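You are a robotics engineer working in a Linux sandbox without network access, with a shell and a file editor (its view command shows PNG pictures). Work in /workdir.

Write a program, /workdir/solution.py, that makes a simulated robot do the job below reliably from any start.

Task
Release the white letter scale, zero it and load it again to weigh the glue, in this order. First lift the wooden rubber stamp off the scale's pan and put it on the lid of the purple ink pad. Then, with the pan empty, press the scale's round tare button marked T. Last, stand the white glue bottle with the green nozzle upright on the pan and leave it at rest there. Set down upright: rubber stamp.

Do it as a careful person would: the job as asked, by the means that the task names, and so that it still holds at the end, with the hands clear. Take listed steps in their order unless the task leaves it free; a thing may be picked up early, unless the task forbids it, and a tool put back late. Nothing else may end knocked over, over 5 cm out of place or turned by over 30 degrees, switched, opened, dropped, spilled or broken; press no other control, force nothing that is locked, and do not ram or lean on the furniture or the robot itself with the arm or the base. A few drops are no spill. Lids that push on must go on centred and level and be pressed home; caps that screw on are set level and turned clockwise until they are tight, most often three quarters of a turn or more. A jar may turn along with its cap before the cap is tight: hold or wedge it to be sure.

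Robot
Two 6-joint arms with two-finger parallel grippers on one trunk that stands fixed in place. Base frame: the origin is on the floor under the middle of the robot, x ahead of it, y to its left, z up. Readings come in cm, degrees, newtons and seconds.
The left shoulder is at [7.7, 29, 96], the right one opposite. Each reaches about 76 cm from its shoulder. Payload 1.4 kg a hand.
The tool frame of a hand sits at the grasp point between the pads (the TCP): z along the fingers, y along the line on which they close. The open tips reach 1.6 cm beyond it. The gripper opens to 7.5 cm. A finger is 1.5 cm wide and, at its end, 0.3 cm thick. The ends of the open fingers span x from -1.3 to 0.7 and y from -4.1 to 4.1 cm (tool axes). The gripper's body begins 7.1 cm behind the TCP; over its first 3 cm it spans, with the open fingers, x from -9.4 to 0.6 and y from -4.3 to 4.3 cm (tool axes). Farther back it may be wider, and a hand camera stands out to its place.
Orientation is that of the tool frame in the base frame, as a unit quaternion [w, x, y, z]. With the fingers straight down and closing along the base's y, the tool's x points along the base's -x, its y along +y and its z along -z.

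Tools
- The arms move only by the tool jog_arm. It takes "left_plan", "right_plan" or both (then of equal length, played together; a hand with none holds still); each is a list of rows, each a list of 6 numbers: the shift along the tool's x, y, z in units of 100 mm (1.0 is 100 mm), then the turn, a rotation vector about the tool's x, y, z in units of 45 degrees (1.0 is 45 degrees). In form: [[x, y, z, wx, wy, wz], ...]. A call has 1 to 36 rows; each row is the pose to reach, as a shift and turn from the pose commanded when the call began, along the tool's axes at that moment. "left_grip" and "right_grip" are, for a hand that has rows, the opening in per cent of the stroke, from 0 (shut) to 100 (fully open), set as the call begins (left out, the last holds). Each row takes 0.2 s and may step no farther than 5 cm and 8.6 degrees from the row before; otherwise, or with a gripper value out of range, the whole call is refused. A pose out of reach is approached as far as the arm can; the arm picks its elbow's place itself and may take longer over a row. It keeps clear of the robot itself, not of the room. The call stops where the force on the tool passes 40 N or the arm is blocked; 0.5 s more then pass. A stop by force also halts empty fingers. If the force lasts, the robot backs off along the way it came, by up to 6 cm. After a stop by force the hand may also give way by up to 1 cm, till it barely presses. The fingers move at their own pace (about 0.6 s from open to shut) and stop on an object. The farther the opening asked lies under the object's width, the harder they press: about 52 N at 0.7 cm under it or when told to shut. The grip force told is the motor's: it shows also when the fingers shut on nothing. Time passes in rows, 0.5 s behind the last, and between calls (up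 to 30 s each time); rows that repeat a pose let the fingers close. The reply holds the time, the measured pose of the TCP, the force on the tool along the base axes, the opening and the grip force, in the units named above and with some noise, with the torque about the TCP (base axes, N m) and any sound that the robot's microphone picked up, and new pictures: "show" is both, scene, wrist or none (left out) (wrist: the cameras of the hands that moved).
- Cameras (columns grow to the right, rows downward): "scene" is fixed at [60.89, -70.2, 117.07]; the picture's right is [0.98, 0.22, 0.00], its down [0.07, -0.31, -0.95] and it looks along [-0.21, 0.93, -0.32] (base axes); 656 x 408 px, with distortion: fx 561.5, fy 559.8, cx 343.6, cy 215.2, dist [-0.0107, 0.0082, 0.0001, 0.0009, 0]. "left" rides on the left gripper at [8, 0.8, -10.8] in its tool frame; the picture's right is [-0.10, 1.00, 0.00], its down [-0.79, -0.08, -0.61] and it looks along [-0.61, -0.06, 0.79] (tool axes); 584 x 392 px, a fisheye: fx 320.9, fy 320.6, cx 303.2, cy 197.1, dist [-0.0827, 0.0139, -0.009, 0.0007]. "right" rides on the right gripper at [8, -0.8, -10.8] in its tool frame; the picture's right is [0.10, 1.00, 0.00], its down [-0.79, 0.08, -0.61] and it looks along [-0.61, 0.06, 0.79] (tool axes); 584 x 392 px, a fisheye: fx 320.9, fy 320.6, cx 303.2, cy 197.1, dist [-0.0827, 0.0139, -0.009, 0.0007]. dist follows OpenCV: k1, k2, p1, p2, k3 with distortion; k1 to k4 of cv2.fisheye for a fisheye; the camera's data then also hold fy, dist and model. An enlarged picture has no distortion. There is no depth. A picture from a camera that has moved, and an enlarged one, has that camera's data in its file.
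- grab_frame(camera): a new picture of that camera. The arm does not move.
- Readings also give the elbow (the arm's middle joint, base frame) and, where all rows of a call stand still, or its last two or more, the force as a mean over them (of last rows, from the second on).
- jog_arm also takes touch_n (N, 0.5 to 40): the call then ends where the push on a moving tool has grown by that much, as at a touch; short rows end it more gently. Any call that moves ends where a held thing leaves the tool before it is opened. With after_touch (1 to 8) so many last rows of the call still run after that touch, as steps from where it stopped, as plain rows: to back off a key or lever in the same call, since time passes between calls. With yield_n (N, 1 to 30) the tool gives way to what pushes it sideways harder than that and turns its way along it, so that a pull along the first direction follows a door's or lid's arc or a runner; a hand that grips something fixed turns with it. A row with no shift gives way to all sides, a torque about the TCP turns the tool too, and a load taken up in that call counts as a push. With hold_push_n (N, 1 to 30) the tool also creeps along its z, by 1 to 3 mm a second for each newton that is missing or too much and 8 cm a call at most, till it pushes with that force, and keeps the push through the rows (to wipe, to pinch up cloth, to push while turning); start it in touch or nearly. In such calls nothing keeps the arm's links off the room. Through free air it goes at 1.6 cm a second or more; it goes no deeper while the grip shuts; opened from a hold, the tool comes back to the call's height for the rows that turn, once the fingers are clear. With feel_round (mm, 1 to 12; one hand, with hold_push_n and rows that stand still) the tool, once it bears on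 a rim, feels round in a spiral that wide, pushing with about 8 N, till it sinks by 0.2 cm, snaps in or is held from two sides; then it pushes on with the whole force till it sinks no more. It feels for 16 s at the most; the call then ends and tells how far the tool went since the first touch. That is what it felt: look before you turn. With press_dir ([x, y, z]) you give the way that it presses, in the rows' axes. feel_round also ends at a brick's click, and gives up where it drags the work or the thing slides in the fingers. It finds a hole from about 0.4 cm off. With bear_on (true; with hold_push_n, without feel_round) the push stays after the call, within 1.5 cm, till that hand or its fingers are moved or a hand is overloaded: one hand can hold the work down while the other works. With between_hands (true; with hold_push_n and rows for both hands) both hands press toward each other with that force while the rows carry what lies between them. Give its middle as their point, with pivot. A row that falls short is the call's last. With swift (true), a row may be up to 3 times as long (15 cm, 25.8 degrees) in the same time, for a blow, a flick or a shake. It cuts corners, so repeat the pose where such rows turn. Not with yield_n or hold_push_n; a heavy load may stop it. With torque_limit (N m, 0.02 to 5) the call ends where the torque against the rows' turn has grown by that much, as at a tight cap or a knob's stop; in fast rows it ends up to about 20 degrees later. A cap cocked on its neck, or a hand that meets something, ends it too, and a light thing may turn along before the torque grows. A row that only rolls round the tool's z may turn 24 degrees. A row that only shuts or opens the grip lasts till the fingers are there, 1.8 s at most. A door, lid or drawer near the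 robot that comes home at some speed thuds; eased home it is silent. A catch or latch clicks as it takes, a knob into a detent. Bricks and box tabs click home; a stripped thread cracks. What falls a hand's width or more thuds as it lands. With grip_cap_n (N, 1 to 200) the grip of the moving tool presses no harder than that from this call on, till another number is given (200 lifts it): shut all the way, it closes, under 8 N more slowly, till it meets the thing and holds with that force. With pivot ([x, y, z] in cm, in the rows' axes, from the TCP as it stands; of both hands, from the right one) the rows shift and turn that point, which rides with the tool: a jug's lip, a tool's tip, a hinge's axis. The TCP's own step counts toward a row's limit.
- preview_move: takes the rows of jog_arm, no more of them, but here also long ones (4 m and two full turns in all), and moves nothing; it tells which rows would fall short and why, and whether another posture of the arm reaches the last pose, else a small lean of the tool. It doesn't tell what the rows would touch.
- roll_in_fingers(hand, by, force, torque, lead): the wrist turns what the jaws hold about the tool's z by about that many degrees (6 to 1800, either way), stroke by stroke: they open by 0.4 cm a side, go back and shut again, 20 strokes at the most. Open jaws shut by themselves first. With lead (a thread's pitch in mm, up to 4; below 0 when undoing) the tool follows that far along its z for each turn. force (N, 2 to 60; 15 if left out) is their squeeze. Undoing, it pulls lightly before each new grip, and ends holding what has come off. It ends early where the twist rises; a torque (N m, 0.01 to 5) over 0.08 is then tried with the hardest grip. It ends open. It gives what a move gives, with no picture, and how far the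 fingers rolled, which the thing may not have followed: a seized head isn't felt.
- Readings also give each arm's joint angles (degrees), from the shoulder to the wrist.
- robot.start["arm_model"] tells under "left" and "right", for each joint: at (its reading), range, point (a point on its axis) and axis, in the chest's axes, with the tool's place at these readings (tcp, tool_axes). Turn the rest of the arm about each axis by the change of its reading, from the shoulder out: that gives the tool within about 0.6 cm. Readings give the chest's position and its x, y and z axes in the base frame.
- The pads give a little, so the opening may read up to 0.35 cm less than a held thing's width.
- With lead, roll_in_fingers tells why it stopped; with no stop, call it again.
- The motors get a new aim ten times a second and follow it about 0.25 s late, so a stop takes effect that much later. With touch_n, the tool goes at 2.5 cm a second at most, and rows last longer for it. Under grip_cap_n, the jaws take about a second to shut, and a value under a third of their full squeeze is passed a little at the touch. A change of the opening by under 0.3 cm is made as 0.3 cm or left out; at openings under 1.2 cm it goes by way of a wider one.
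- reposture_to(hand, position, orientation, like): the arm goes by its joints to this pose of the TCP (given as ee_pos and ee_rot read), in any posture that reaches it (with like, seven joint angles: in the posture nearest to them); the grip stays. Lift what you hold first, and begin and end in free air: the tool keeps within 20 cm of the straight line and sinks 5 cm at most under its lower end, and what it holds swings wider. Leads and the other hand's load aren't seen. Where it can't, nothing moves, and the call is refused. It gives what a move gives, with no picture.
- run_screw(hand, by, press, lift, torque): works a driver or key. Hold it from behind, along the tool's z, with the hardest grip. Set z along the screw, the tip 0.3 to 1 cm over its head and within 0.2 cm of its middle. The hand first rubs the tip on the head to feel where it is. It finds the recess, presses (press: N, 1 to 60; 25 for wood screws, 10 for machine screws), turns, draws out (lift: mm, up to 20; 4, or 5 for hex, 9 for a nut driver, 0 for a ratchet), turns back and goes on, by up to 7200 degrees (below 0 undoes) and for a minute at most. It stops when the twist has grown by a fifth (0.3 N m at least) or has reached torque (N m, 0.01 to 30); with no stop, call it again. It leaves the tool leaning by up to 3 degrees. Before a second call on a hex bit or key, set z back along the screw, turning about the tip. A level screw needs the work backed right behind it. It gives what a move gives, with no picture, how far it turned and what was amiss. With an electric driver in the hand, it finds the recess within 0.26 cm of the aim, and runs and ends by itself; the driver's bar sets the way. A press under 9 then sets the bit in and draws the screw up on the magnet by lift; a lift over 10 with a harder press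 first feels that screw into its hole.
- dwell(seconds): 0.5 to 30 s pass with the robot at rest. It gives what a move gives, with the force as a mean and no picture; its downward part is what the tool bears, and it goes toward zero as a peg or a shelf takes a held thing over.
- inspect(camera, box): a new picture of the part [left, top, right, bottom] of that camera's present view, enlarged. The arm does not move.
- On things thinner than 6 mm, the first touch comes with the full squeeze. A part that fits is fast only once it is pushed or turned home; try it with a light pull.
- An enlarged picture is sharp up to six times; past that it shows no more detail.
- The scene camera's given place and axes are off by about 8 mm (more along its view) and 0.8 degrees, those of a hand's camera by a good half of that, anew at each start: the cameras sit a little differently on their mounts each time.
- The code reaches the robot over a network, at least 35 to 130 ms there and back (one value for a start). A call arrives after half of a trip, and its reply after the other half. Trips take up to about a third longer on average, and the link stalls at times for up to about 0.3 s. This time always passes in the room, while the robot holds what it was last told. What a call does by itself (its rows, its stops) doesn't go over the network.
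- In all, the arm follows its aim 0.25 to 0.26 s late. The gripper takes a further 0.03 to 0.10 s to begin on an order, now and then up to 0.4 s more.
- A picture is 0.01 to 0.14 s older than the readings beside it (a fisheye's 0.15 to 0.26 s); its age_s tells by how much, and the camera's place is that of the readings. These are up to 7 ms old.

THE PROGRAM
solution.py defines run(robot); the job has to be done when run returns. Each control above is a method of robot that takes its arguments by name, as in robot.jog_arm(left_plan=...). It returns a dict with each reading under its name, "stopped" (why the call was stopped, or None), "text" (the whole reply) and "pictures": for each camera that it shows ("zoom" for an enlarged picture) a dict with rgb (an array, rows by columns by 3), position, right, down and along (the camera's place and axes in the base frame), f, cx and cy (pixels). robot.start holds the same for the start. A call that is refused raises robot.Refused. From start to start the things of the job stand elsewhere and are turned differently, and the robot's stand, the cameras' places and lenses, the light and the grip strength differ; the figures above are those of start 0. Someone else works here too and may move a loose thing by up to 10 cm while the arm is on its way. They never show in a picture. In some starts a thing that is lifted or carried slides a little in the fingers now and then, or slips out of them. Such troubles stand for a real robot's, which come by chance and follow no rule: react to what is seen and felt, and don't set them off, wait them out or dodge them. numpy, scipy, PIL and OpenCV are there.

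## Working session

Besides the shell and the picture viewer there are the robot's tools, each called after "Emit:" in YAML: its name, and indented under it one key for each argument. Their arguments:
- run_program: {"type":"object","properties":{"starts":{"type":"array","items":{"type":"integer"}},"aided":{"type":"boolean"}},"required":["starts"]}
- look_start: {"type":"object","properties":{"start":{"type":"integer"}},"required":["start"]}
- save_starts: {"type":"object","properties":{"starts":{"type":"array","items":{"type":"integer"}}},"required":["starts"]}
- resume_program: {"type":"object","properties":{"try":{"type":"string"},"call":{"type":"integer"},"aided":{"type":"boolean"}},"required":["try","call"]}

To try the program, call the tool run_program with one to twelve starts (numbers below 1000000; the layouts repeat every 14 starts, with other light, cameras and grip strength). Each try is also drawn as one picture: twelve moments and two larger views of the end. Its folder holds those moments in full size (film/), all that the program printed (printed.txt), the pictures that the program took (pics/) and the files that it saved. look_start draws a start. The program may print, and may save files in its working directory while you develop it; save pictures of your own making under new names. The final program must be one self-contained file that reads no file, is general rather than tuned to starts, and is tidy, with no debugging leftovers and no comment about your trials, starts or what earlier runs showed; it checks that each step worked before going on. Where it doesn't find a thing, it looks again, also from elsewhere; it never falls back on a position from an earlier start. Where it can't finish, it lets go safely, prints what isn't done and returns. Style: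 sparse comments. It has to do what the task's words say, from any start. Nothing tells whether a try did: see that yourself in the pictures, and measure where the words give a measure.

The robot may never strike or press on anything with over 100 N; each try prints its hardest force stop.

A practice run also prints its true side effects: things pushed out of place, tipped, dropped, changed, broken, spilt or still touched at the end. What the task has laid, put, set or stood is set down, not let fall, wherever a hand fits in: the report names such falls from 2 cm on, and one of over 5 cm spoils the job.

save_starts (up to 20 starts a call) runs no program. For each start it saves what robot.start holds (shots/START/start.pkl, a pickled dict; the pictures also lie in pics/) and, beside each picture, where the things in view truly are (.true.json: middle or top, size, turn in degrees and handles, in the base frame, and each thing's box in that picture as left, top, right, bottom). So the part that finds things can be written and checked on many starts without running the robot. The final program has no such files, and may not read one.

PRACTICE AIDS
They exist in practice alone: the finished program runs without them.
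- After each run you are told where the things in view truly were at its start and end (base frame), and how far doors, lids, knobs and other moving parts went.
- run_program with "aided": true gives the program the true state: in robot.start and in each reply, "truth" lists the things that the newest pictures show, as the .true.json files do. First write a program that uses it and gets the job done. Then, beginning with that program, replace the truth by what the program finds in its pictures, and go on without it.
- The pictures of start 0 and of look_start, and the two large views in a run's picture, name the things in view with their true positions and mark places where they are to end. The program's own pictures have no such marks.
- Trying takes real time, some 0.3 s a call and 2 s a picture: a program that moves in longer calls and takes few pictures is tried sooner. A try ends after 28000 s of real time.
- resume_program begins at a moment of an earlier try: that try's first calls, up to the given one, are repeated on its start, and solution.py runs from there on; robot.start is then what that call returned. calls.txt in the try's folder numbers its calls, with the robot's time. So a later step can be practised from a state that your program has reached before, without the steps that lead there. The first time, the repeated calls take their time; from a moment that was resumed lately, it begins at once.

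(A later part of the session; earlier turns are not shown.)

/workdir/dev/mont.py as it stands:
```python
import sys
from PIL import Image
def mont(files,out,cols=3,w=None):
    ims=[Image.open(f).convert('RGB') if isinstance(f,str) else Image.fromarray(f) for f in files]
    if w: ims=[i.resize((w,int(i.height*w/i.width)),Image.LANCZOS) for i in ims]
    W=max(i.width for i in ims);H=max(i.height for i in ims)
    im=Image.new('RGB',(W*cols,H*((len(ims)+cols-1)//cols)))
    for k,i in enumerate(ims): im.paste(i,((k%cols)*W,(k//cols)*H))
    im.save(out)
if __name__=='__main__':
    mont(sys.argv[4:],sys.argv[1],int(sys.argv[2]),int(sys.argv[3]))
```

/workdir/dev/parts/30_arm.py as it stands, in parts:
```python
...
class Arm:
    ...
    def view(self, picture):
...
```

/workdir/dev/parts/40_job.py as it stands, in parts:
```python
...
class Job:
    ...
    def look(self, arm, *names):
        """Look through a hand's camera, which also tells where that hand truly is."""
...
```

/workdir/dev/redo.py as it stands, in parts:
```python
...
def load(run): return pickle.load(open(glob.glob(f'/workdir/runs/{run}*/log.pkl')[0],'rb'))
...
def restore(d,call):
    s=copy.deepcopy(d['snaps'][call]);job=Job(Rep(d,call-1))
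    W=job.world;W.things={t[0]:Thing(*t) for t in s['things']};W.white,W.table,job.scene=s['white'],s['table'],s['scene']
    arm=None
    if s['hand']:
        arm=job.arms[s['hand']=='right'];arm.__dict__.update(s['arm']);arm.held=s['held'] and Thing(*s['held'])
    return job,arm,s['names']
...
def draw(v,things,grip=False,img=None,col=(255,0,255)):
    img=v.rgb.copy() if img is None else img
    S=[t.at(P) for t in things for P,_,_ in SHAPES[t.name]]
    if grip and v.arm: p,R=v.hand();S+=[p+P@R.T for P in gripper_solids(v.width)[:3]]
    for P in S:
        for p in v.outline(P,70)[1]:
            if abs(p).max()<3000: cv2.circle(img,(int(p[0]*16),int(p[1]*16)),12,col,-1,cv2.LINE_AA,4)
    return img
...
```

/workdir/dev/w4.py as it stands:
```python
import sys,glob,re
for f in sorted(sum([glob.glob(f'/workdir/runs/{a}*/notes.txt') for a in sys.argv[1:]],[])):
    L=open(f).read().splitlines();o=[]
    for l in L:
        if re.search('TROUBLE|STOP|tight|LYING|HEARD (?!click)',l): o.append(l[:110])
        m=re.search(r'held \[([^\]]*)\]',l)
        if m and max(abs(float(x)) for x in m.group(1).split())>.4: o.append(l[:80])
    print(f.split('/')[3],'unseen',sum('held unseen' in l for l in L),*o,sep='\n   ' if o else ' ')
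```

Emit:
run_program:
  starts: [30,31,32,33,35,37,38,40,41,42]

```text
start 30: the program ran to its end; ended at 127 s after 131 calls; force stops 0; side effects: none; picture: runs/012_start30/film.png
truly, at the start (base frame, cm): rubber stamp middle [58.5, 1.9, 79.2], turned 134.0 degrees; ink pad middle [59.0, 16.3, 76.6], turned -61.0 degrees; letter scale tare button middle [49.4, -14.9, 77.9], slid to -0.0 (shut 0.0, open 0.2); glue bottle middle [70.7, -4.7, 84.2], turned 69.0 degrees; letter scale pan top [52.9, -3.7, 77.8], turned -45.0 degrees; letter scale middle [51.6, -4.9, 76.9], turned -45.0 degrees; left table drawer middle [29.5, 25.2, 66.4], slid to 0.0 (shut 0.0, open 31.0); ink pad lid middle [59.2, 16.4, 77.4], turned to -0.0 degrees (shut 0.0, open 125.0); glue nozzle middle [70.7, -4.7, 93.5], turned to 0.0 degrees (shut 0.0, open 180.0)
truly, at the end (base frame, cm): rubber stamp middle [59.4, 16.4, 78.9], turned 133.0 degrees; ink pad middle [59.0, 16.3, 76.6], turned -61.0 degrees; letter scale tare button middle [49.4, -14.9, 77.9], slid to -0.0 (shut 0.0, open 0.2); glue bottle middle [53.4, -3.3, 86.0], turned 73.0 degrees; letter scale pan top [52.9, -3.7, 77.8], turned -45.0 degrees; letter middle [36.1, 50.2, 76.0], its own corners [[25.3, 45.5, 76.0], [33.3, 38.8, 76.0], [46.8, 54.9, 76.0], [38.8, 61.6, 76.0]], 100% lying open; left table drawer middle [29.5, 25.2, 66.4], slid to 0.0 (shut 0.0, open 31.0); glue nozzle middle [53.4, -3.3, 95.3], turned to 0.0 degrees (shut 0.0, open 180.0); chrysanthemum spray middle [55.9, 38.3, 78.2], turned -45.0 degrees; long wide paper wedge middle [62.5, 30.8, 76.0], its own corners [[57.1, 30.0, 76.1], [57.2, 28.1, 76.0], [67.8, 32.6, 76.1], [57.1, 30.0, 76.1]], 100% lying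 open; long thin paper wedge middle [62.1, 29.4, 76.0], its own corners [[57.3, 28.0, 76.0], [57.9, 26.7, 76.0], [66.7, 31.4, 76.0], [66.3, 31.7, 76.0]], 100% lying open; letter scale middle [51.6, -4.9, 76.9], turned -45.0 degrees; paper strip middle [61.5, 35.5, 76.0], its own corners [[58.9, 35.3, 76.0], [63.7, 34.3, 76.0], [64.1, 36.0, 76.0], [59.2, 36.5, 76.0]], 100% lying open; paper scrap middle [62.7, 33.3, 76.0], its own corners [[61.9, 33.1, 76.0], [62.0, 31.9, 76.0], [63.4, 34.1, 76.0], [63.4, 34.2, 76.0]], 100% lying open; ink pad lid middle [59.2, 16.4, 77.4], turned to -0.0 degrees (shut 0.0, open 125.0); paper strip middle [63.4, 32.9, 76.0], its own corners [[61.4, 30.9, 76.0], [61.4, 30.9, 76.0], [65.1, 34.5, 76.0], [63.4, 33.8, 76.0]], 100% lying open
truly, parts that move: letter scale tare button slides from 0 (shut) to 2 (open) mm: -0 at the start, -0 to 2 on the way, -0 at the end; left table drawer slides from 0 (shut) to 310 (open) mm: 0 at the start, 0 to 0 on the way, 0 at the end; ink pad lid turns from 0 (shut) to 125 (open) degrees: -0 at the start, -0 to -0 on the way, -0 at the end; glue nozzle turns from 0 (shut) to 180 (open) degrees: 0 at the start, 0 to 0 on the way, 0 at the end; right table drawer slides from 0 (shut) to 310 (open) mm: 0 at the start, 0 to 0 on the way, 0 at the end
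Setback: the stamp has moved.
Done.

start 31: the program ran to its end; ended at 135 s after 134 calls; force stops 0; side effects: none; picture: runs/012_start31/film.png
truly, at the start (base frame, cm): rubber stamp middle [53.0, -4.6, 79.2], turned 133.0 degrees; ink pad middle [41.6, 22.9, 76.6], turned -39.0 degrees; letter scale tare button middle [45.9, -11.4, 77.9], slid to -0.0 (shut 0.0, open 0.2); glue bottle middle [62.6, 5.9, 84.2], turned 153.0 degrees; letter scale pan top [49.4, -0.1, 77.8], turned -45.0 degrees; ink pad lid middle [41.7, 23.0, 77.4], turned to -0.0 degrees (shut 0.0, open 125.0); letter scale middle [48.1, -1.4, 76.9], turned -45.0 degrees; glue nozzle middle [62.7, 5.9, 93.5], turned to 0.0 degrees (shut 0.0, open 180.0); left table drawer middle [25.9, 28.8, 66.4], slid to 0.0 (shut 0.0, open 31.0); long thin paper wedge middle [58.5, 33.0, 76.0], its own corners [[53.8, 31.5, 76.0], [54.4, 30.2, 76.0], [63.2, 35.0, 76.0], [62.7, 35.2, 76.0]], 100% lying open; long wide paper wedge middle [58.9, 34.4, 76.0], its own corners [[53.6, 33.5, 76.1], [53.7, 31.6, 76.0], [64.2, 36.2, 76.1], [53.6, 33.5, 76.1]], 100% lying open; paper strip middle [59.9, 36.5, 76.0], its own corners [[57.8, 34.4, 76.0], [57.8, 34.4, 76.0], [61.5, 38.1, 76.0], [59.9, 37.4, 76.0]], 100% lying open; paper strip middle [58.0, 39.0, 76.0], its own corners [[55.4, 38.8, 76.0], [60.2, 37.8, 76.0], [60.6, 39.5, 76.0], [55.7, 40.1, 76.0]], 100% lying open; letter middle [32.5, 53.7, 76.0], its own corners [[21.8, 49.1, 76.0], [29.8, 42.3, 76.0], [43.3, 58.4, 76.0], [35.3, 65.2, 76.0]], 100% lying open; short paper wedge middle [62.7, 39.4, 76.0], its own corners [[60.5, 39.0, 76.0], [60.4, 37.4, 76.1], [65.0, 40.6, 76.1], [60.5, 39.0, 76.0]], 100% lying open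; chrysanthemum spray middle [52.4, 41.8, 78.2], turned -45.0 degrees
truly, at the end (base frame, cm): rubber stamp middle [42.0, 22.9, 78.9], turned 135.0 degrees; ink pad middle [41.6, 22.9, 76.6], turned -39.0 degrees; letter scale tare button middle [45.9, -11.4, 77.9], slid to -0.0 (shut 0.0, open 0.2); glue bottle middle [48.5, 1.4, 86.0], turned 156.0 degrees; letter scale pan top [49.4, -0.1, 77.8], turned -45.0 degrees; ink pad lid middle [41.7, 23.0, 77.4], turned to -0.0 degrees (shut 0.0, open 125.0); letter middle [32.5, 53.7, 76.0], its own corners [[21.8, 49.1, 76.0], [29.8, 42.3, 76.0], [43.3, 58.4, 76.0], [35.3, 65.2, 76.0]], 100% lying open; left table drawer middle [25.9, 28.8, 66.4], slid to 0.0 (shut 0.0, open 31.0); glue nozzle middle [48.5, 1.4, 95.3], turned to 0.0 degrees (shut 0.0, open 180.0); long wide paper wedge middle [58.9, 34.4, 76.0], its own corners [[53.6, 33.5, 76.1], [53.7, 31.6, 76.0], [64.2, 36.2, 76.1], [53.6, 33.5, 76.1]], 100% lying open; long thin paper wedge middle [58.5, 33.0, 76.0], its own corners [[53.8, 31.5, 76.0], [54.4, 30.2, 76.0], [63.2, 35.0, 76.0], [62.7, 35.2, 76.0]], 100% lying open; chrysanthemum spray middle [52.4, 41.8, 78.2], turned -45.0 degrees; paper strip middle [58.0, 39.0, 76.0], its own corners [[55.4, 38.8, 76.0], [60.2, 37.8, 76.0], [60.6, 39.5, 76.0], [55.7, 40.1, 76.0]], 100% lying open; paper strip middle [59.9, 36.5, 76.0], its own corners [[57.8, 34.4, 76.0], [57.8, 34.4, 76.0], [61.5, 38.1, 76.0], [59.9, 37.4, 76.0]], 100% lying open; chrysanthemum spray middle [55.8, 41.3, 78.0], turned -45.0 degrees; short paper wedge middle [62.7, 39.4, 76.0], its own corners [[60.5, 39.0, 76.0], [60.4, 37.4, 76.1], [65.0, 40.6, 76.1], [60.5, 39.0, 76.0]], 100% lying open
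truly, parts that move: letter scale tare button slides from 0 (shut) to 2 (open) mm: -0 at the start, -0 to 2 on the way, -0 at the end; ink pad lid turns from 0 (shut) to 125 (open) degrees: -0 at the start, -0 to -0 on the way, -0 at the end; glue nozzle turns from 0 (shut) to 180 (open) degrees: 0 at the start, 0 to 0 on the way, 0 at the end; left table drawer slides from 0 (shut) to 310 (open) mm: 0 at the start, 0 to 0 on the way, 0 at the end; right table drawer slides from 0 (shut) to 310 (open) mm: 0 at the start, 0 to 0 on the way, 0 at the end
Setback: the stamp has moved.
Done.

start 32: the program ran to its end; ended at 133 s after 134 calls; force stops 0; side effects: none; picture: runs/012_start32/film.png
truly, at the start (base frame, cm): rubber stamp middle [60.0, -6.4, 79.2], turned 95.0 degrees; ink pad middle [59.4, 11.5, 76.6], turned -38.0 degrees; letter scale tare button middle [53.0, -18.4, 77.9], slid to -0.0 (shut 0.0, open 0.2); glue bottle middle [70.0, 3.7, 84.2], turned 135.0 degrees; letter scale pan top [56.4, -7.2, 77.8], turned -45.0 degrees; letter scale middle [55.2, -8.5, 76.9], turned -45.0 degrees; left table drawer middle [33.0, 21.7, 66.4], slid to 0.0 (shut 0.0, open 31.0); ink pad lid middle [59.5, 11.6, 77.4], turned to -0.0 degrees (shut 0.0, open 125.0); glue nozzle middle [70.0, 3.7, 93.5], turned to 0.0 degrees (shut 0.0, open 180.0); long thin paper wedge middle [65.6, 25.9, 76.0], its own corners [[60.8, 24.5, 76.0], [61.5, 23.2, 76.0], [70.2, 27.9, 76.0], [69.8, 28.2, 76.0]], 100% lying open; long wide paper wedge middle [66.0, 27.3, 76.0], its own corners [[60.7, 26.5, 76.1], [60.7, 24.6, 76.0], [71.3, 29.1, 76.1], [60.7, 26.5, 76.1]], 100% lying open; letter middle [39.6, 46.7, 76.0], its own corners [[28.8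, 42.0, 76.0], [36.9, 35.3, 76.0], [50.3, 51.4, 76.0], [42.3, 58.1, 76.0]], 100% lying open
truly, at the end (base frame, cm): rubber stamp middle [59.8, 11.8, 78.9], turned 126.0 degrees; ink pad middle [59.4, 11.5, 76.6], turned -38.0 degrees; letter scale tare button middle [53.0, -18.5, 77.9], slid to -0.0 (shut 0.0, open 0.2); glue bottle middle [57.2, -7.5, 86.0], turned 136.0 degrees; letter scale pan top [56.4, -7.3, 77.8], turned -45.0 degrees; letter middle [39.6, 46.7, 76.0], its own corners [[28.8, 42.0, 76.0], [36.9, 35.3, 76.0], [50.3, 51.4, 76.0], [42.3, 58.1, 76.0]], 100% lying open; left table drawer middle [33.0, 21.7, 66.4], slid to 0.0 (shut 0.0, open 31.0); glue nozzle middle [57.2, -7.5, 95.3], turned to 0.0 degrees (shut 0.0, open 180.0); letter scale middle [55.1, -8.5, 76.9], turned -45.0 degrees; chrysanthemum spray middle [59.4, 34.8, 78.2], turned -45.0 degrees
truly, parts that move: letter scale tare button slides from 0 (shut) to 2 (open) mm: -0 at the start, -0 to 2 on the way, -0 at the end; left table drawer slides from 0 (shut) to 310 (open) mm: 0 at the start, 0 to 0 on the way, 0 at the end; ink pad lid turns from 0 (shut) to 125 (open) degrees: -0 at the start, -0 to -0 on the way, -0 at the end; glue nozzle turns from 0 (shut) to 180 (open) degrees: 0 at the start, 0 to 0 on the way, 0 at the end; right table drawer slides from 0 (shut) to 310 (open) mm: 0 at the start, 0 to 0 on the way, 0 at the end
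Done.

start 33: the program ran to its end; ended at 121 s after 121 calls; force stops 0; side effects: none; picture: runs/012_start33/film.png
truly, at the start (base frame, cm): rubber stamp middle [53.2, -1.0, 79.2], turned 8.0 degrees; ink pad middle [48.0, 19.5, 76.6], turned 44.0 degrees; letter scale tare button middle [45.9, -11.4, 77.9], slid to -0.0 (shut 0.0, open 0.2); glue bottle middle [62.3, 14.9, 84.2], turned 35.0 degrees; letter scale pan top [49.4, -0.1, 77.8], turned -45.0 degrees; letter scale middle [48.1, -1.4, 76.9], turned -45.0 degrees; ink pad lid middle [47.9, 19.6, 77.4], turned to -0.0 degrees (shut 0.0, open 125.0); glue nozzle middle [62.3, 14.9, 93.5], turned to 0.0 degrees (shut 0.0, open 180.0); left table drawer middle [25.9, 28.8, 66.4], slid to 0.0 (shut 0.0, open 31.0); long thin paper wedge middle [58.5, 33.0, 76.0], its own corners [[53.8, 31.5, 76.0], [54.4, 30.3, 76.0], [63.1, 35.0, 76.0], [62.7, 35.2, 76.0]], 100% lying open; long wide paper wedge middle [58.9, 34.4, 76.0], its own corners [[53.6, 33.5, 76.1], [53.7, 31.6, 76.0], [64.2, 36.2, 76.1], [53.6, 33.5, 76.1]], 100% lying open
truly, at the end (base frame, cm): rubber stamp middle [48.8, 19.3, 78.9], turned 1.0 degrees; ink pad middle [48.0, 19.5, 76.6], turned 44.0 degrees; letter scale tare button middle [45.9, -11.4, 77.9], slid to -0.0 (shut 0.0, open 0.2); glue bottle middle [49.8, 0.3, 86.0], turned 31.0 degrees; letter scale pan top [49.4, -0.1, 77.8], turned -45.0 degrees; letter middle [32.5, 53.8, 76.0], its own corners [[21.7, 49.1, 76.0], [29.8, 42.3, 76.0], [43.3, 58.4, 76.0], [35.2, 65.2, 76.0]], 100% lying open; left table drawer middle [25.9, 28.8, 66.4], slid to 0.0 (shut 0.0, open 31.0); ink pad lid middle [47.9, 19.6, 77.4], turned to -0.0 degrees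 (shut 0.0, open 125.0); glue nozzle middle [49.8, 0.3, 95.3], turned to 0.0 degrees (shut 0.0, open 180.0); long wide paper wedge middle [58.9, 34.4, 76.0], its own corners [[53.6, 33.5, 76.1], [53.7, 31.6, 76.0], [64.2, 36.2, 76.1], [53.6, 33.5, 76.1]], 100% lying open; long thin paper wedge middle [58.5, 33.0, 76.0], its own corners [[53.8, 31.5, 76.0], [54.4, 30.3, 76.0], [63.1, 35.0, 76.0], [62.7, 35.2, 76.0]], 100% lying open; chrysanthemum spray middle [52.3, 41.9, 78.2], turned -45.0 degrees; paper strip middle [58.0, 39.1, 76.0], its own corners [[55.4, 38.8, 76.0], [60.2, 37.9, 76.0], [60.6, 39.5, 76.0], [55.7, 40.1, 76.0]], 100% lying open; paper strip middle [59.9, 36.5, 76.0], its own corners [[57.8, 34.5, 76.0], [57.8, 34.5, 76.0], [61.5, 38.1, 76.0], [59.9, 37.4, 76.0]], 100% lying open; letter scale middle [48.1, -1.4, 76.9], turned -45.0 degrees; chrysanthemum spray middle [55.8, 41.3, 78.0], turned -45.0 degrees
truly, parts that move: letter scale tare button slides from 0 (shut) to 2 (open) mm: -0 at the start, -0 to 2 on the way, -0 at the end; ink pad lid turns from 0 (shut) to 125 (open) degrees: -0 at the start, -0 to -0 on the way, -0 at the end; glue nozzle turns from 0 (shut) to 180 (open) degrees: 0 at the start, 0 to 0 on the way, 0 at the end; left table drawer slides from 0 (shut) to 310 (open) mm: 0 at the start, 0 to 0 on the way, 0 at the end; right table drawer slides from 0 (shut) to 310 (open) mm: 0 at the start, 0 to 0 on the way, 0 at the end
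Done.

start 35: the program ran to its end; ended at 142 s after 136 calls; force stops 0; side effects: none; picture: runs/012_start35/film.png
truly, at the start (base frame, cm): rubber stamp middle [57.8, 6.6, 79.2], turned -141.0 degrees; ink pad middle [55.2, 22.7, 76.6], turned 128.0 degrees; letter scale tare button middle [49.4, -7.8, 77.9], slid to -0.0 (shut 0.0, open 0.2); glue bottle middle [68.0, 12.8, 84.2], turned 161.0 degrees; letter scale pan top [52.9, 3.4, 77.8], turned -45.0 degrees; letter scale middle [51.6, 2.1, 76.9], turned -45.0 degrees; ink pad lid middle [55.1, 22.6, 77.4], turned to -0.0 degrees (shut 0.0, open 125.0); left table drawer middle [29.5, 32.3, 66.4], slid to 0.0 (shut 0.0, open 31.0); glue nozzle middle [68.0, 12.8, 93.5], turned to 0.0 degrees (shut 0.0, open 180.0)
truly, at the end (base frame, cm): rubber stamp middle [55.8, 22.5, 78.9], turned -129.0 degrees; ink pad middle [55.2, 22.7, 76.6], turned 128.0 degrees; letter scale tare button middle [49.4, -7.8, 77.9], slid to -0.0 (shut 0.0, open 0.2); glue bottle middle [54.2, 2.6, 86.0], turned 163.0 degrees; letter scale pan top [52.9, 3.4, 77.8], turned -45.0 degrees; left table drawer middle [29.5, 32.3, 66.4], slid to 0.0 (shut 0.0, open 31.0); letter middle [36.1, 57.3, 76.0], its own corners [[25.3, 52.6, 76.0], [33.3, 45.9, 76.0], [46.8, 61.9, 76.0], [38.8, 68.7, 76.0]], 100% lying open; ink pad lid middle [55.0, 22.6, 77.4], turned to -0.0 degrees (shut 0.0, open 125.0); glue nozzle middle [54.2, 2.6, 95.3], turned to 0.0 degrees (shut 0.0, open 180.0); long wide paper wedge middle [62.5, 37.9, 76.0], its own corners [[57.1, 37.0, 76.1], [57.2, 35.1, 76.0], [67.8, 39.7, 76.1], [57.1, 37.0, 76.1]], 100% lying open; long thin paper wedge middle [62.1, 36.5, 76.0],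 its own corners [[57.3, 35.0, 76.0], [57.9, 33.8, 76.0], [66.7, 38.5, 76.0], [66.3, 38.7, 76.0]], 100% lying open; paper strip middle [61.5, 42.6, 76.0], its own corners [[58.9, 42.3, 76.0], [63.7, 41.4, 76.0], [64.1, 43.0, 76.0], [59.2, 43.6, 76.0]], 100% lying open; chrysanthemum spray middle [55.9, 45.4, 78.2], turned -45.0 degrees
truly, parts that move: letter scale tare button slides from 0 (shut) to 2 (open) mm: -0 at the start, -0 to 2 on the way, -0 at the end; ink pad lid turns from 0 (shut) to 125 (open) degrees: -0 at the start, -0 to -0 on the way, -0 at the end; left table drawer slides from 0 (shut) to 310 (open) mm: 0 at the start, 0 to 0 on the way, 0 at the end; glue nozzle turns from 0 (shut) to 180 (open) degrees: 0 at the start, 0 to 0 on the way, 0 at the end; right table drawer slides from 0 (shut) to 310 (open) mm: 0 at the start, 0 to 0 on the way, 0 at the end
Setback: the stamp is not where it was.
Done.

start 37: the program ran to its end; ended at 127 s after 125 calls; force stops 0; side effects: none; picture: runs/012_start37/film.png
truly, at the start (base frame, cm): rubber stamp middle [60.5, -1.7, 79.2], turned -90.0 degrees; ink pad middle [59.2, 14.9, 76.6], turned 42.0 degrees; letter scale tare button middle [49.4, -14.9, 77.9], slid to -0.0 (shut 0.0, open 0.2); glue bottle middle [64.8, 5.3, 84.2], turned -143.0 degrees; letter scale pan top [52.9, -3.7, 77.8], turned -45.0 degrees; letter scale middle [51.6, -4.9, 76.9], turned -45.0 degrees; glue nozzle middle [64.8, 5.3, 93.5], turned to 0.0 degrees (shut 0.0, open 180.0); ink pad lid middle [59.1, 15.0, 77.4], turned to -0.0 degrees (shut 0.0, open 125.0); left table drawer middle [29.5, 25.2, 66.4], slid to 0.0 (shut 0.0, open 31.0); long thin paper wedge middle [62.0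, 29.5, 76.0], its own corners [[57.3, 28.0, 76.0], [57.9, 26.7, 76.0], [66.7, 31.5, 76.0], [66.3, 31.7, 76.0]], 100% lying open; long wide paper wedge middle [62.5, 30.9, 76.0], its own corners [[57.1, 30.0, 76.1], [57.2, 28.1, 76.0], [67.7, 32.6, 76.1], [57.1, 30.0, 76.1]], 100% lying open; paper strip middle [63.4, 32.9, 76.0], its own corners [[61.4, 30.9, 76.0], [61.4, 30.9, 76.0], [65.1, 34.6, 76.0], [63.4, 33.9, 76.0]], 100% lying open; paper strip middle [61.5, 35.5, 76.0], its own corners [[58.9, 35.3, 76.0], [63.7, 34.3, 76.0], [64.1, 36.0, 76.0], [59.2, 36.5, 76.0]], 100% lying open
truly, at the end (base frame, cm): rubber stamp middle [58.9, 14.7, 78.9], turned -156.0 degrees; ink pad middle [59.2, 15.0, 76.6], turned 42.0 degrees; letter scale tare button middle [49.4, -14.9, 77.9], slid to -0.0 (shut 0.0, open 0.2); glue bottle middle [53.9, -4.3, 86.0], turned -141.0 degrees; letter scale pan top [52.9, -3.7, 77.8], turned -45.0 degrees; letter middle [36.0, 50.2, 76.0], its own corners [[25.3, 45.5, 76.0], [33.3, 38.8, 76.0], [46.8, 54.9, 76.0], [38.8, 61.6, 76.0]], 100% lying open; left table drawer middle [29.5, 25.2, 66.4], slid to 0.0 (shut 0.0, open 31.0); glue nozzle middle [53.9, -4.3, 95.3], turned to 0.0 degrees (shut 0.0, open 180.0); chrysanthemum spray middle [55.9, 38.3, 78.2], turned -45.0 degrees; long wide paper wedge middle [62.5, 30.9, 76.0], its own corners [[57.1, 30.0, 76.1], [57.2, 28.1, 76.0], [67.7, 32.6, 76.1], [57.1, 30.0, 76.1]], 100% lying open; long thin paper wedge middle [62.0, 29.5, 76.0], its own corners [[57.3, 28.0, 76.0], [57.9, 26.7, 76.0], [66.7, 31.5, 76.0], [66.3, 31.7, 76.0]], 100% lying open; paper strip middle [61.5, 35.5, 76.0], its own corners [[58.9, 35.3, 76.0], [63.7, 34.3, 76.0], [64.1, 36.0, 76.0], [59.2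, 36.5, 76.0]], 100% lying open; ink pad lid middle [59.1, 15.1, 77.4], turned to -0.0 degrees (shut 0.0, open 125.0); letter scale middle [51.6, -4.9, 76.9], turned -45.0 degrees; paper strip middle [63.4, 32.9, 76.0], its own corners [[61.4, 30.9, 76.0], [61.4, 30.9, 76.0], [65.1, 34.6, 76.0], [63.4, 33.9, 76.0]], 100% lying open; chrysanthemum spray middle [59.3, 37.8, 78.0], turned -45.0 degrees
truly, parts that move: letter scale tare button slides from 0 (shut) to 2 (open) mm: -0 at the start, -0 to 2 on the way, -0 at the end; glue nozzle turns from 0 (shut) to 180 (open) degrees: 0 at the start, 0 to 0 on the way, 0 at the end; ink pad lid turns from 0 (shut) to 125 (open) degrees: -0 at the start, -0 to -0 on the way, -0 at the end; left table drawer slides from 0 (shut) to 310 (open) mm: 0 at the start, 0 to 0 on the way, 0 at the end; right table drawer slides from 0 (shut) to 310 (open) mm: 0 at the start, 0 to 0 on the way, 0 at the end
Done.

start 38: the program ran to its end; ended at 139 s after 135 calls; force stops 0; side effects: none; picture: runs/012_start38/film.png
truly, at the start (base frame, cm): rubber stamp middle [62.4, -3.0, 79.2], turned 34.0 degrees; ink pad middle [61.9, 21.8, 76.6], turned -48.0 degrees; letter scale tare button middle [53.0, -11.4, 77.9], slid to -0.0 (shut 0.0, open 0.2); glue bottle middle [69.8, 9.7, 84.2], turned -75.0 degrees; letter scale pan top [56.4, -0.1, 77.8], turned -45.0 degrees; left table drawer middle [33.0, 28.8, 66.4], slid to 0.0 (shut 0.0, open 31.0); letter scale middle [55.2, -1.4, 76.9], turned -45.0 degrees; ink pad lid middle [62.1, 21.9, 77.4], turned to -0.0 degrees (shut 0.0, open 125.0); glue nozzle middle [69.8, 9.7, 93.5], turned to 0.0 degrees (shut 0.0, open 180.0)
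truly, at the end (base frame, cm): rubber stamp middle [62.2, 21.9, 78.9], turned 24.0 degrees; ink pad middle [61.9, 21.8, 76.6], turned -48.0 degrees; letter scale tare button middle [53.0, -11.4, 77.9], slid to -0.0 (shut 0.0, open 0.2); glue bottle middle [57.7, -0.9, 86.0], turned -74.0 degrees; letter scale pan top [56.4, -0.1, 77.8], turned -45.0 degrees; left table drawer middle [33.0, 28.8, 66.4], slid to 0.0 (shut 0.0, open 31.0); letter middle [39.6, 53.7, 76.0], its own corners [[28.8, 49.1, 76.0], [36.9, 42.3, 76.0], [50.4, 58.4, 76.0], [42.3, 65.2, 76.0]], 100% lying open; ink pad lid middle [62.1, 21.9, 77.4], turned to -0.0 degrees (shut 0.0, open 125.0)
truly, parts that move: letter scale tare button slides from 0 (shut) to 2 (open) mm: -0 at the start, -0 to 2 on the way, -0 at the end; left table drawer slides from 0 (shut) to 310 (open) mm: 0 at the start, 0 to 0 on the way, 0 at the end; ink pad lid turns from 0 (shut) to 125 (open) degrees: -0 at the start, -0 to -0 on the way, -0 at the end; glue nozzle turns from 0 (shut) to 180 (open) degrees: 0 at the start, 0 to 0 on the way, 0 at the end; right table drawer slides from 0 (shut) to 310 (open) mm: 0 at the start, 0 to 0 on the way, 0 at the end
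Setback: the stamp has moved.
Done.

start 40: the program ran to its end; ended at 161 s after 152 calls; force stops 0; side effects: none; picture: runs/012_start40/film.png
truly, at the start (base frame, cm): rubber stamp middle [59.1, -4.1, 79.2], turned -133.0 degrees; ink pad middle [60.8, 15.8, 76.6], turned -46.0 degrees; letter scale tare button middle [49.4, -14.9, 77.9], slid to -0.0 (shut 0.0, open 0.2); glue bottle middle [67.9, 2.8, 84.2], turned 39.0 degrees; letter scale pan top [52.9, -3.7, 77.8], turned -45.0 degrees; letter scale middle [51.6, -4.9, 76.9], turned -45.0 degrees; left table drawer middle [29.5, 25.2, 66.4], slid to 0.0 (shut 0.0, open 31.0); ink pad lid middle [60.9, 16.0, 77.4], turned to -0.0 degrees (shut 0.0, open 125.0); glue nozzle middle [67.9, 2.8, 93.5], turned to 0.0 degrees (shut 0.0, open 180.0); long thin paper wedge middle [62.1, 29.4, 76.0], its own corners [[57.3, 28.0, 76.0], [57.9, 26.7, 76.0], [66.7, 31.4, 76.0], [66.3, 31.7, 76.0]], 100% lying open; long wide paper wedge middle [62.5, 30.8, 76.0], its own corners [[57.1, 30.0, 76.1], [57.2, 28.1, 76.0], [67.8, 32.6, 76.1], [57.1, 30.0, 76.1]], 100% lying open; paper strip middle [63.4, 32.9, 76.0], its own corners [[61.4, 30.9, 76.0], [61.4, 30.9, 76.0], [65.1, 34.5, 76.0], [63.4, 33.8, 76.0]], 100% lying open; paper strip middle [61.5, 35.5, 76.0], its own corners [[58.9, 35.3, 76.0], [63.7, 34.3, 76.0], [64.1, 36.0, 76.0], [59.2, 36.5, 76.0]], 100% lying open; letter middle [36.1, 50.2, 76.0], its own corners [[25.3, 45.5, 76.0], [33.3, 38.8, 76.0], [46.8, 54.9, 76.0], [38.8, 61.6, 76.0]], 100% lying open
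truly, at the end (base frame, cm): rubber stamp middle [61.4, 15.9, 78.9], turned -164.0 degrees; ink pad middle [60.7, 16.4, 76.6], turned -46.0 degrees; letter scale tare button middle [49.4, -14.9, 77.9], slid to -0.0 (shut 0.0, open 0.2); glue bottle middle [53.1, -3.7, 86.0], turned 38.0 degrees; letter scale pan top [52.9, -3.7, 77.8], turned -45.0 degrees; letter middle [36.1, 50.2, 76.0], its own corners [[25.3, 45.5, 76.0], [33.3, 38.8, 76.0], [46.8, 54.9, 76.0], [38.8, 61.6, 76.0]], 100% lying open; left table drawer middle [29.5, 25.2, 66.4], slid to 0.0 (shut 0.0, open 31.0); glue nozzle middle [53.1, -3.7, 95.3], turned to 0.0 degrees (shut 0.0, open 180.0); chrysanthemum spray middle [55.9, 38.3, 78.2], turned -45.0 degrees; long wide paper wedge middle [62.5, 30.8, 76.0], its own corners [[57.1, 30.0, 76.1], [57.2, 28.1, 76.0], [67.8, 32.6, 76.1], [57.1, 30.0, 76.1]], 100% lying open; long thin paper wedge middle [62.1, 29.4, 76.0], its own corners [[57.3, 28.0, 76.0], [57.9, 26.7, 76.0], [66.7, 31.4, 76.0], [66.3, 31.7, 76.0]], 100% lying open; paper strip middle [61.5, 35.5, 76.0], its own corners [[58.9, 35.3, 76.0], [63.7, 34.3, 76.0], [64.1, 36.0, 76.0], [59.2, 36.5, 76.0]], 100% lying open; letter scale middle [51.6, -4.9, 76.9], turned -45.0 degrees; paper scrap middle [62.7, 33.3, 76.0], its own corners [[61.9, 33.1, 76.0], [62.0, 31.9, 76.0], [63.4, 34.1, 76.0], [63.4, 34.2, 76.0]], 100% lying open; ink pad lid middle [60.8, 16.5, 77.4], turned to -0.0 degrees (shut 0.0, open 125.0); paper strip middle [63.4, 32.9, 76.0], its own corners [[61.4, 30.9, 76.0], [61.4, 30.9, 76.0], [65.1, 34.5, 76.0], [63.4, 33.8, 76.0]], 100% lying open
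truly, parts that move: letter scale tare button slides from 0 (shut) to 2 (open) mm: -0 at the start, -0 to 2 on the way, -0 at the end; left table drawer slides from 0 (shut) to 310 (open) mm: 0 at the start, 0 to 0 on the way, 0 at the end; ink pad lid turns from 0 (shut) to 125 (open) degrees: -0 at the start, -0 to -0 on the way, -0 at the end; glue nozzle turns from 0 (shut) to 180 (open) degrees: 0 at the start, 0 to 0 on the way, 0 at the end; right table drawer slides from 0 (shut) to 310 (open) mm: 0 at the start, 0 to 0 on the way, 0 at the end
Setback: the stamp is not on the lid yet.
Done.

start 41: the program ran to its end; ended at 120 s after 121 calls; force stops 0; side effects: none; picture: runs/012_start41/film.png
truly, at the start (base frame, cm): rubber stamp middle [60.0, 6.8, 79.2], turned -19.0 degrees; ink pad middle [62.9, 17.9, 76.6], turned -77.0 degrees; letter scale tare button middle [49.4, -7.8, 77.9], slid to -0.0 (shut 0.0, open 0.2); glue bottle middle [71.9, 5.2, 84.2], turned -55.0 degrees; letter scale pan top [52.9, 3.4, 77.8], turned -45.0 degrees; letter scale middle [51.6, 2.1, 76.9], turned -45.0 degrees; left table drawer middle [29.5, 32.3, 66.4], slid to 0.0 (shut 0.0, open 31.0); ink pad lid middle [63.0, 17.9, 77.4], turned to -0.0 degrees (shut 0.0, open 125.0)
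truly, at the end (base frame, cm): rubber stamp middle [63.2, 17.9, 78.9], turned -28.0 degrees; ink pad middle [62.8, 17.9, 76.6], turned -77.0 degrees; letter scale tare button middle [49.4, -7.8, 77.9], slid to -0.0 (shut 0.0, open 0.2); glue bottle middle [53.7, 3.0, 86.0], turned -42.0 degrees; letter scale pan top [52.9, 3.4, 77.8], turned -45.0 degrees; left table drawer middle [29.5, 32.3, 66.4], slid to 0.0 (shut 0.0, open 31.0); letter middle [36.1, 57.3, 76.0], its own corners [[25.3, 52.6, 76.0], [33.3, 45.9, 76.0], [46.8, 61.9, 76.0], [38.8, 68.7, 76.0]], 100% lying open; glue nozzle middle [53.7, 3.0, 95.3], turned to 0.0 degrees (shut 0.0, open 180.0); long wide paper wedge middle [62.5, 37.9, 76.0], its own corners [[57.1, 37.0, 76.1], [57.2, 35.1, 76.0], [67.8, 39.7, 76.1], [57.1, 37.0, 76.1]], 100% lying open; long thin paper wedge middle [62.1, 36.5, 76.0], its own corners [[57.3, 35.0, 76.0], [57.9, 33.8, 76.0], [66.7, 38.5, 76.0], [66.3, 38.7, 76.0]], 100% lying open; paper strip middle [61.5, 42.6, 76.0], its own corners [[58.9, 42.3, 76.0], [63.7, 41.4, 76.0], [64.1, 43.0, 76.0], [59.2, 43.6, 76.0]], 100% lying open; chrysanthemum spray middle [55.9, 45.4, 78.2], turned -45.0 degrees; paper strip middle [63.4, 40.0, 76.0], its own corners [[61.4, 38.0, 76.0], [61.4, 38.0, 76.0], [65.1, 41.6, 76.0], [63.4, 40.9, 76.0]], 100% lying open
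truly, parts that move: letter scale tare button slides from 0 (shut) to 2 (open) mm: -0 at the start, -0 to 2 on the way, -0 at the end; left table drawer slides from 0 (shut) to 310 (open) mm: 0 at the start, 0 to 0 on the way, 0 at the end; ink pad lid turns from 0 (shut) to 125 (open) degrees: -0 at the start, -0 to -0 on the way, -0 at the end; glue nozzle turns from 0 (shut) to 180 (open) degrees: 0 at the start, 0 to 0 on the way, 0 at the end; right table drawer slides from 0 (shut) to 310 (open) mm: 0 at the start, 0 to 0 on the way, 0 at the end
Done.

start 42: the program ran to its end; ended at 154 s after 152 calls; force stops 0; side effects: none; picture: runs/012_start42/film.png
truly, at the start (base frame, cm): rubber stamp middle [57.0, -1.3, 79.2], turned 25.0 degrees; ink pad middle [61.6, 14.1, 76.6], turned -47.0 degrees; letter scale tare button middle [45.9, -11.4, 77.9], slid to -0.0 (shut 0.0, open 0.2); glue bottle middle [68.1, -2.4, 84.2], turned 27.0 degrees; letter scale pan top [49.4, -0.1, 77.8], turned -45.0 degrees; letter scale middle [48.1, -1.4, 76.9], turned -45.0 degrees; left table drawer middle [25.9, 28.8, 66.4], slid to 0.0 (shut 0.0, open 31.0); ink pad lid middle [61.7, 14.2, 77.4], turned to -0.0 degrees (shut 0.0, open 125.0); long thin paper wedge middle [58.5, 33.0, 76.0], its own corners [[53.8, 31.5, 76.0], [54.4, 30.3, 76.0], [63.1, 35.0, 76.0], [62.7, 35.2, 76.0]], 100% lying open; long wide paper wedge middle [58.9, 34.4, 76.0], its own corners [[53.6, 33.5, 76.1], [53.7, 31.6, 76.0], [64.2, 36.2, 76.1], [53.6, 33.5, 76.1]], 100% lying open; glue nozzle middle [68.1, -2.4, 93.5], turned to 0.0 degrees (shut 0.0, open 180.0); paper scrap middle [59.1, 36.9, 76.0], its own corners [[58.4, 36.7, 76.0], [58.4, 35.4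, 76.0], [59.9, 37.7, 76.0], [59.9, 37.8, 76.0]], 100% lying open; paper strip middle [59.9, 36.5, 76.0], its own corners [[57.8, 34.5, 76.0], [57.8, 34.5, 76.0], [61.5, 38.1, 76.0], [59.9, 37.4, 76.0]], 100% lying open; paper strip middle [58.0, 39.1, 76.0], its own corners [[55.4, 38.8, 76.0], [60.2, 37.9, 76.0], [60.6, 39.5, 76.0], [55.7, 40.1, 76.0]], 100% lying open; letter middle [32.5, 53.8, 76.0], its own corners [[21.7, 49.1, 76.0], [29.8, 42.3, 76.0], [43.3, 58.4, 76.0], [35.2, 65.2, 76.0]], 100% lying open
truly, at the end (base frame, cm): rubber stamp middle [61.9, 13.9, 78.9], turned 13.0 degrees; ink pad middle [61.6, 14.1, 76.6], turned -47.0 degrees; letter scale tare button middle [45.9, -11.4, 77.9], slid to -0.0 (shut 0.0, open 0.2); glue bottle middle [50.0, 0.3, 86.0], turned 24.0 degrees; letter scale pan top [49.4, -0.1, 77.8], turned -45.0 degrees; letter middle [32.5, 53.8, 76.0], its own corners [[21.7, 49.1, 76.0], [29.8, 42.3, 76.0], [43.3, 58.4, 76.0], [35.2, 65.2, 76.0]], 100% lying open; left table drawer middle [25.9, 28.8, 66.4], slid to 0.0 (shut 0.0, open 31.0); glue nozzle middle [50.0, 0.3, 95.3], turned to 0.0 degrees (shut 0.0, open 180.0); long wide paper wedge middle [58.9, 34.4, 76.0], its own corners [[53.6, 33.5, 76.1], [53.7, 31.6, 76.0], [64.2, 36.2, 76.1], [53.6, 33.5, 76.1]], 100% lying open; long thin paper wedge middle [58.5, 33.0, 76.0], its own corners [[53.8, 31.5, 76.0], [54.4, 30.3, 76.0], [63.1, 35.0, 76.0], [62.7, 35.2, 76.0]], 100% lying open; chrysanthemum spray middle [52.3, 41.9, 78.2], turned -45.0 degrees; paper strip middle [58.0, 39.1, 76.0], its own corners [[55.4, 38.8, 76.0], [60.2, 37.9, 76.0], [60.6, 39.5, 76.0], [55.7, 40.1, 76.0]], 100% lying open; paper scrap middle [59.1, 36.9, 76.0], its own corners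 [[58.4, 36.7, 76.0], [58.4, 35.4, 76.0], [59.9, 37.7, 76.0], [59.9, 37.8, 76.0]], 100% lying open; paper strip middle [59.9, 36.5, 76.0], its own corners [[57.8, 34.5, 76.0], [57.8, 34.5, 76.0], [61.5, 38.1, 76.0], [59.9, 37.4, 76.0]], 100% lying open; chrysanthemum spray middle [55.8, 41.3, 78.0], turned -45.0 degrees; letter scale middle [48.1, -1.4, 76.9], turned -45.0 degrees
truly, parts that move: letter scale tare button slides from 0 (shut) to 2 (open) mm: -0 at the start, -0 to 2 on the way, -0 at the end; left table drawer slides from 0 (shut) to 310 (open) mm: 0 at the start, 0 to 0 on the way, 0 at the end; ink pad lid turns from 0 (shut) to 125 (open) degrees: -0 at the start, -0 to -0 on the way, -0 at the end; glue nozzle turns from 0 (shut) to 180 (open) degrees: 0 at the start, 0 to 0 on the way, 0 at the end; right table drawer slides from 0 (shut) to 310 (open) mm: 0 at the start, 0 to 0 on the way, 0 at the end
Setback: the stamp is not on the lid yet.
Done.
```

```bash
cd /workdir/dev; python w4.py 012; for s in 30 31 35 38; do echo == $s; grep -B5 -A3 -m1 TROUBLE ../runs/012_start$s/notes.txt | grep -v 'rubber\|tips' | cut -c1-130; head -1 ../runs/012_start$s/notes.txt | cut -c1-200; done
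```

```text
012_start30
   unseen
   0
   [16|15] TROUBLE the stamp has moved
012_start31
   unseen
   0
   [14|14] TROUBLE the stamp has moved
012_start32
   unseen
   0
   [36|35] held [-0.03 -0.03 -0.52] [-0.52 -1.3  -0.15] 0.86 0.73
   [106|104] tight route 0.69
012_start33 unseen 0
012_start35
   unseen
   0
   [17|18] TROUBLE the stamp is not where it was
   [101|107] tight route 0.68
012_start37 unseen 0
012_start38
   unseen
   1
   [15|14] TROUBLE the stamp has moved
   [100|104] held [ 0.01 -0.   -0.7 ] [-0.95 -0.61 -0.4 ] 0.89 0.32
   [104|107] held [-0.01 -0.   -0.69] [ 0.5  -0.66 -0.73] 0.86 0.25
   [104|107] tight route 0.44
012_start40
   unseen
   0
   [47|48] TROUBLE the stamp is not on the lid yet
012_start41
   unseen
   0
   [91|91] tight route 0.66
012_start42
   unseen
   0
   [50|46] TROUBLE the stamp is not on the lid yet
== 30
[9|8] look left ok1 e2.4
[12|11] look left ok1 stamp=[57.9  0.4 80. ] y132 a0.87 s1.00 e3.0
[16|15] look left ok1 stamp=[59.8 -5.2 80. ] y132 a0.91 s1.00 e2.9
[16|15] TROUBLE the stamp has moved
[17|15] look left ok1 stamp=[59.7 -5.1 80. ] y132 a0.91 s1.00 e2.9
[17|15] plan stamp 1.59 left 2.40 -15.26 50.00
[1|0] look scene ok1 bottle=[69.  -4.9 78.2] y4 a0.93 s0.82 pad=[57.7 15.6 78.2] y119 a1.00 s1.00 stamp=[57.4  1.  80. ] y130 a0.94 s1.00
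== 31
[9|8] look left ok1 e0.9
[12|12] look left ok1 stamp=[52.6 -5.  78. ] y132 a0.77 s1.00 e1.4
[14|14] look left ok1 stamp=[47.  -6.7 78. ] y138 a0.98 s0.93 e1.5
[14|14] TROUBLE the stamp has moved
[17|19] look left ok1 stamp=[47.  -6.7 78. ] y138 a0.90 s1.00 e1.5
[17|19] plan stamp 1.80 left 2.40 -0.50 38.00
[1|0] look scene ok1 bottle=[62.2  5.1 76.2] y168 a0.84 s0.90 pad=[40.9 21.6 76.2] y142 a0.98 s1.00 stamp=[52.7 -5.7 78. ] y134 a1.00 s1.00
== 35
[9|9] look left ok1 e4.6
[14|15] look left ok1 stamp=[58.   6.6 77.3] y40 a0.86 s1.00 e7.6
[17|18] look left ok0 stamp=NONE e7.6
[17|18] TROUBLE the stamp is not where it was
[20|22] look left ok1 stamp=[58.   6.6 77.3] y39 a0.87 s1.00 e5.2
[20|22] plan stamp 1.60 left 5.20 -26.81 38.00
[1|0] look scene ok1 bottle=[67.9 12.9 75.5] y161 a0.90 s0.92 pad=[55.2 23.  75.5] y128 a0.99 s1.00 stamp=[57.9  7.  77.3] y41 a0.99 s1.00
== 38
[9|8] look left ok1 e4.0
[12|12] look left ok1 stamp=[64.2 -2.  78.4] y31 a0.94 s1.00 e3.3
[15|14] look left ok1 stamp=[59.3  3.9 78.4] y21 a0.83 s1.00 e3.1
[15|14] TROUBLE the stamp has moved
[18|18] look left ok1 stamp=[59.2  4.  78.4] y21 a0.86 s1.00 e3.0
[18|18] plan stamp 1.79 left 2.40 47.33 38.00
[1|0] look scene ok1 bottle=[71.7 10.7 76.6] y103 a0.96 s0.95 pad=[64.4 22.6 76.6] y131 a1.00 s0.50 stamp=[64.4 -2.2 78.4] y33 a1.00 s1.00
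```

```bash
cd /workdir/dev; export OMP_NUM_THREADS=1; sed -n 2,14p ../runs/012_start35/notes.txt | cut -c1-130; awk -F'[[|]' '$2>=84 && $2<=104' ../runs/012_start40/notes.txt | grep -v 'rubber\|held' | cut -c1-130; cat > w5.py <<'E'
from redo import *
out=[]
d=load('012_start35')
for call in (9,14,17,20):
    call=max(k for k in d['snaps'] if k<=call)
    job,arm,names=restore(d,call);v0=arm.view(d['log'][call-1][2]['pictures']['left']);img=draw(v0,job.world.things.values(),col=(255,255,0))
    print(call,arm.calibrated,arm.mount_shift,np.degrees(arm.state[:6]),arm.state[6:],np.degrees(arm.q))
    job.look(arm,*names);out.append(draw(job.view,job.world.things.values(),True,img))
mont(out,'a.png',2,584)
E
python w5.py
```

```text
[2|0] look scene ok1 stamp=[57.9  7.  77.3] y41 a0.94 s1.00
[2|0] plan stamp 1.62 left 2.40 64.89 45.00
[6|8] look left ok1 e4.3
[9|9] tips left [-0.5   0.48 -0.01] 0.01 [0.59 0.61]
[9|9] look left ok1 e4.6
[14|15] rubber [ 0.14 -0.52 -1.48 -0.52]
[14|15] look left ok1 stamp=[58.   6.6 77.3] y40 a0.86 s1.00 e7.6
[17|18] look left ok0 stamp=NONE e7.6
[17|18] TROUBLE the stamp is not where it was
[20|22] rubber [ 0.04 -0.77 -1.52 -0.53]
[20|22] look left ok1 stamp=[58.   6.6 77.3] y39 a0.87 s1.00 e5.2
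[20|22] plan stamp 1.60 left 5.20 -26.81 38.00
[23|27] rubber [ 0.18 -2.06 -1.99 -0.27]
[86|93] look right ok1 e1.5
[88|95] look right ok1 e1.4
[91|98] look right ok1 e1.4
[93|100] press [ 0.08 -0.06  0.66] lag -0.66 [-1.  -0.7  1.5] False
[94|101] press [-0.1  -0.03  0.18] lag -0.68 [-1.2 -0.3  0.9] False
[95|102] press [-0.07 -0.11 -0.07] lag -0.93 [-2.8 -0.5  2.2] False
[96|103] HEARD click
[96|103] press [-0.05 -0.09 -0.19] lag -1.31 [-3.2 -1.3  4. ] True
[100|107] look right ok1 bottle=NONE e1.6
[101|107] look scene ok1 bottle=[69.1  2.5 77.2] y48 a0.91 s0.81
[101|107] plan bottle 1.73 right 2.85 0.00 72.00
[104|111] look right ok1 bottle=[69.   2.5 77.2] y40 a0.88 s0.91 e1.4
8 False [0. 0. 0.] [-0.52 -0.26 -0.41 -1.99 -0.06  2.93] [-0.25  0.51 -0.6 ] [30.7 32.7 79.5 55.1 89.8 -3.3]
tips left [-0.5   0.48 -0.01] 0.01 [0.59 0.61]
look left ok1 e4.6
12 True [-0.5   0.48 -0.01] [-0.56 -0.29 -0.46 -2.32 -0.27  2.93] [-1.02  0.45 -0.86] [ 41.1  72.9  17.4  85.  134.2  74.8]
rubber [ 0.14 -0.52 -1.48 -0.52]
look left ok1 stamp=[58.   6.6 77.3] y40 a0.86 s1.00 e7.6
17 True [-0.5   0.48 -0.01] [-0.05 -1.5  -0.16 -3.04 -0.16  3.47] [-0.41  0.27 -0.75] [ 37.   68.5  38.3  65.2 133.8  68.2]
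look left ok0 stamp=NONE e7.6
20 True [-0.5   0.48 -0.01] [-0.05 -1.5  -0.16 -3.04 -0.16  3.47] [-0.41  0.27 -0.75] [ 43.2  71.7  17.2  88.9 133.8  76.5]
rubber [ 0.04 -0.77 -1.52 -0.53]
look left ok1 stamp=[58.   6.6 77.3] y39 a0.87 s1.00 e5.2
```

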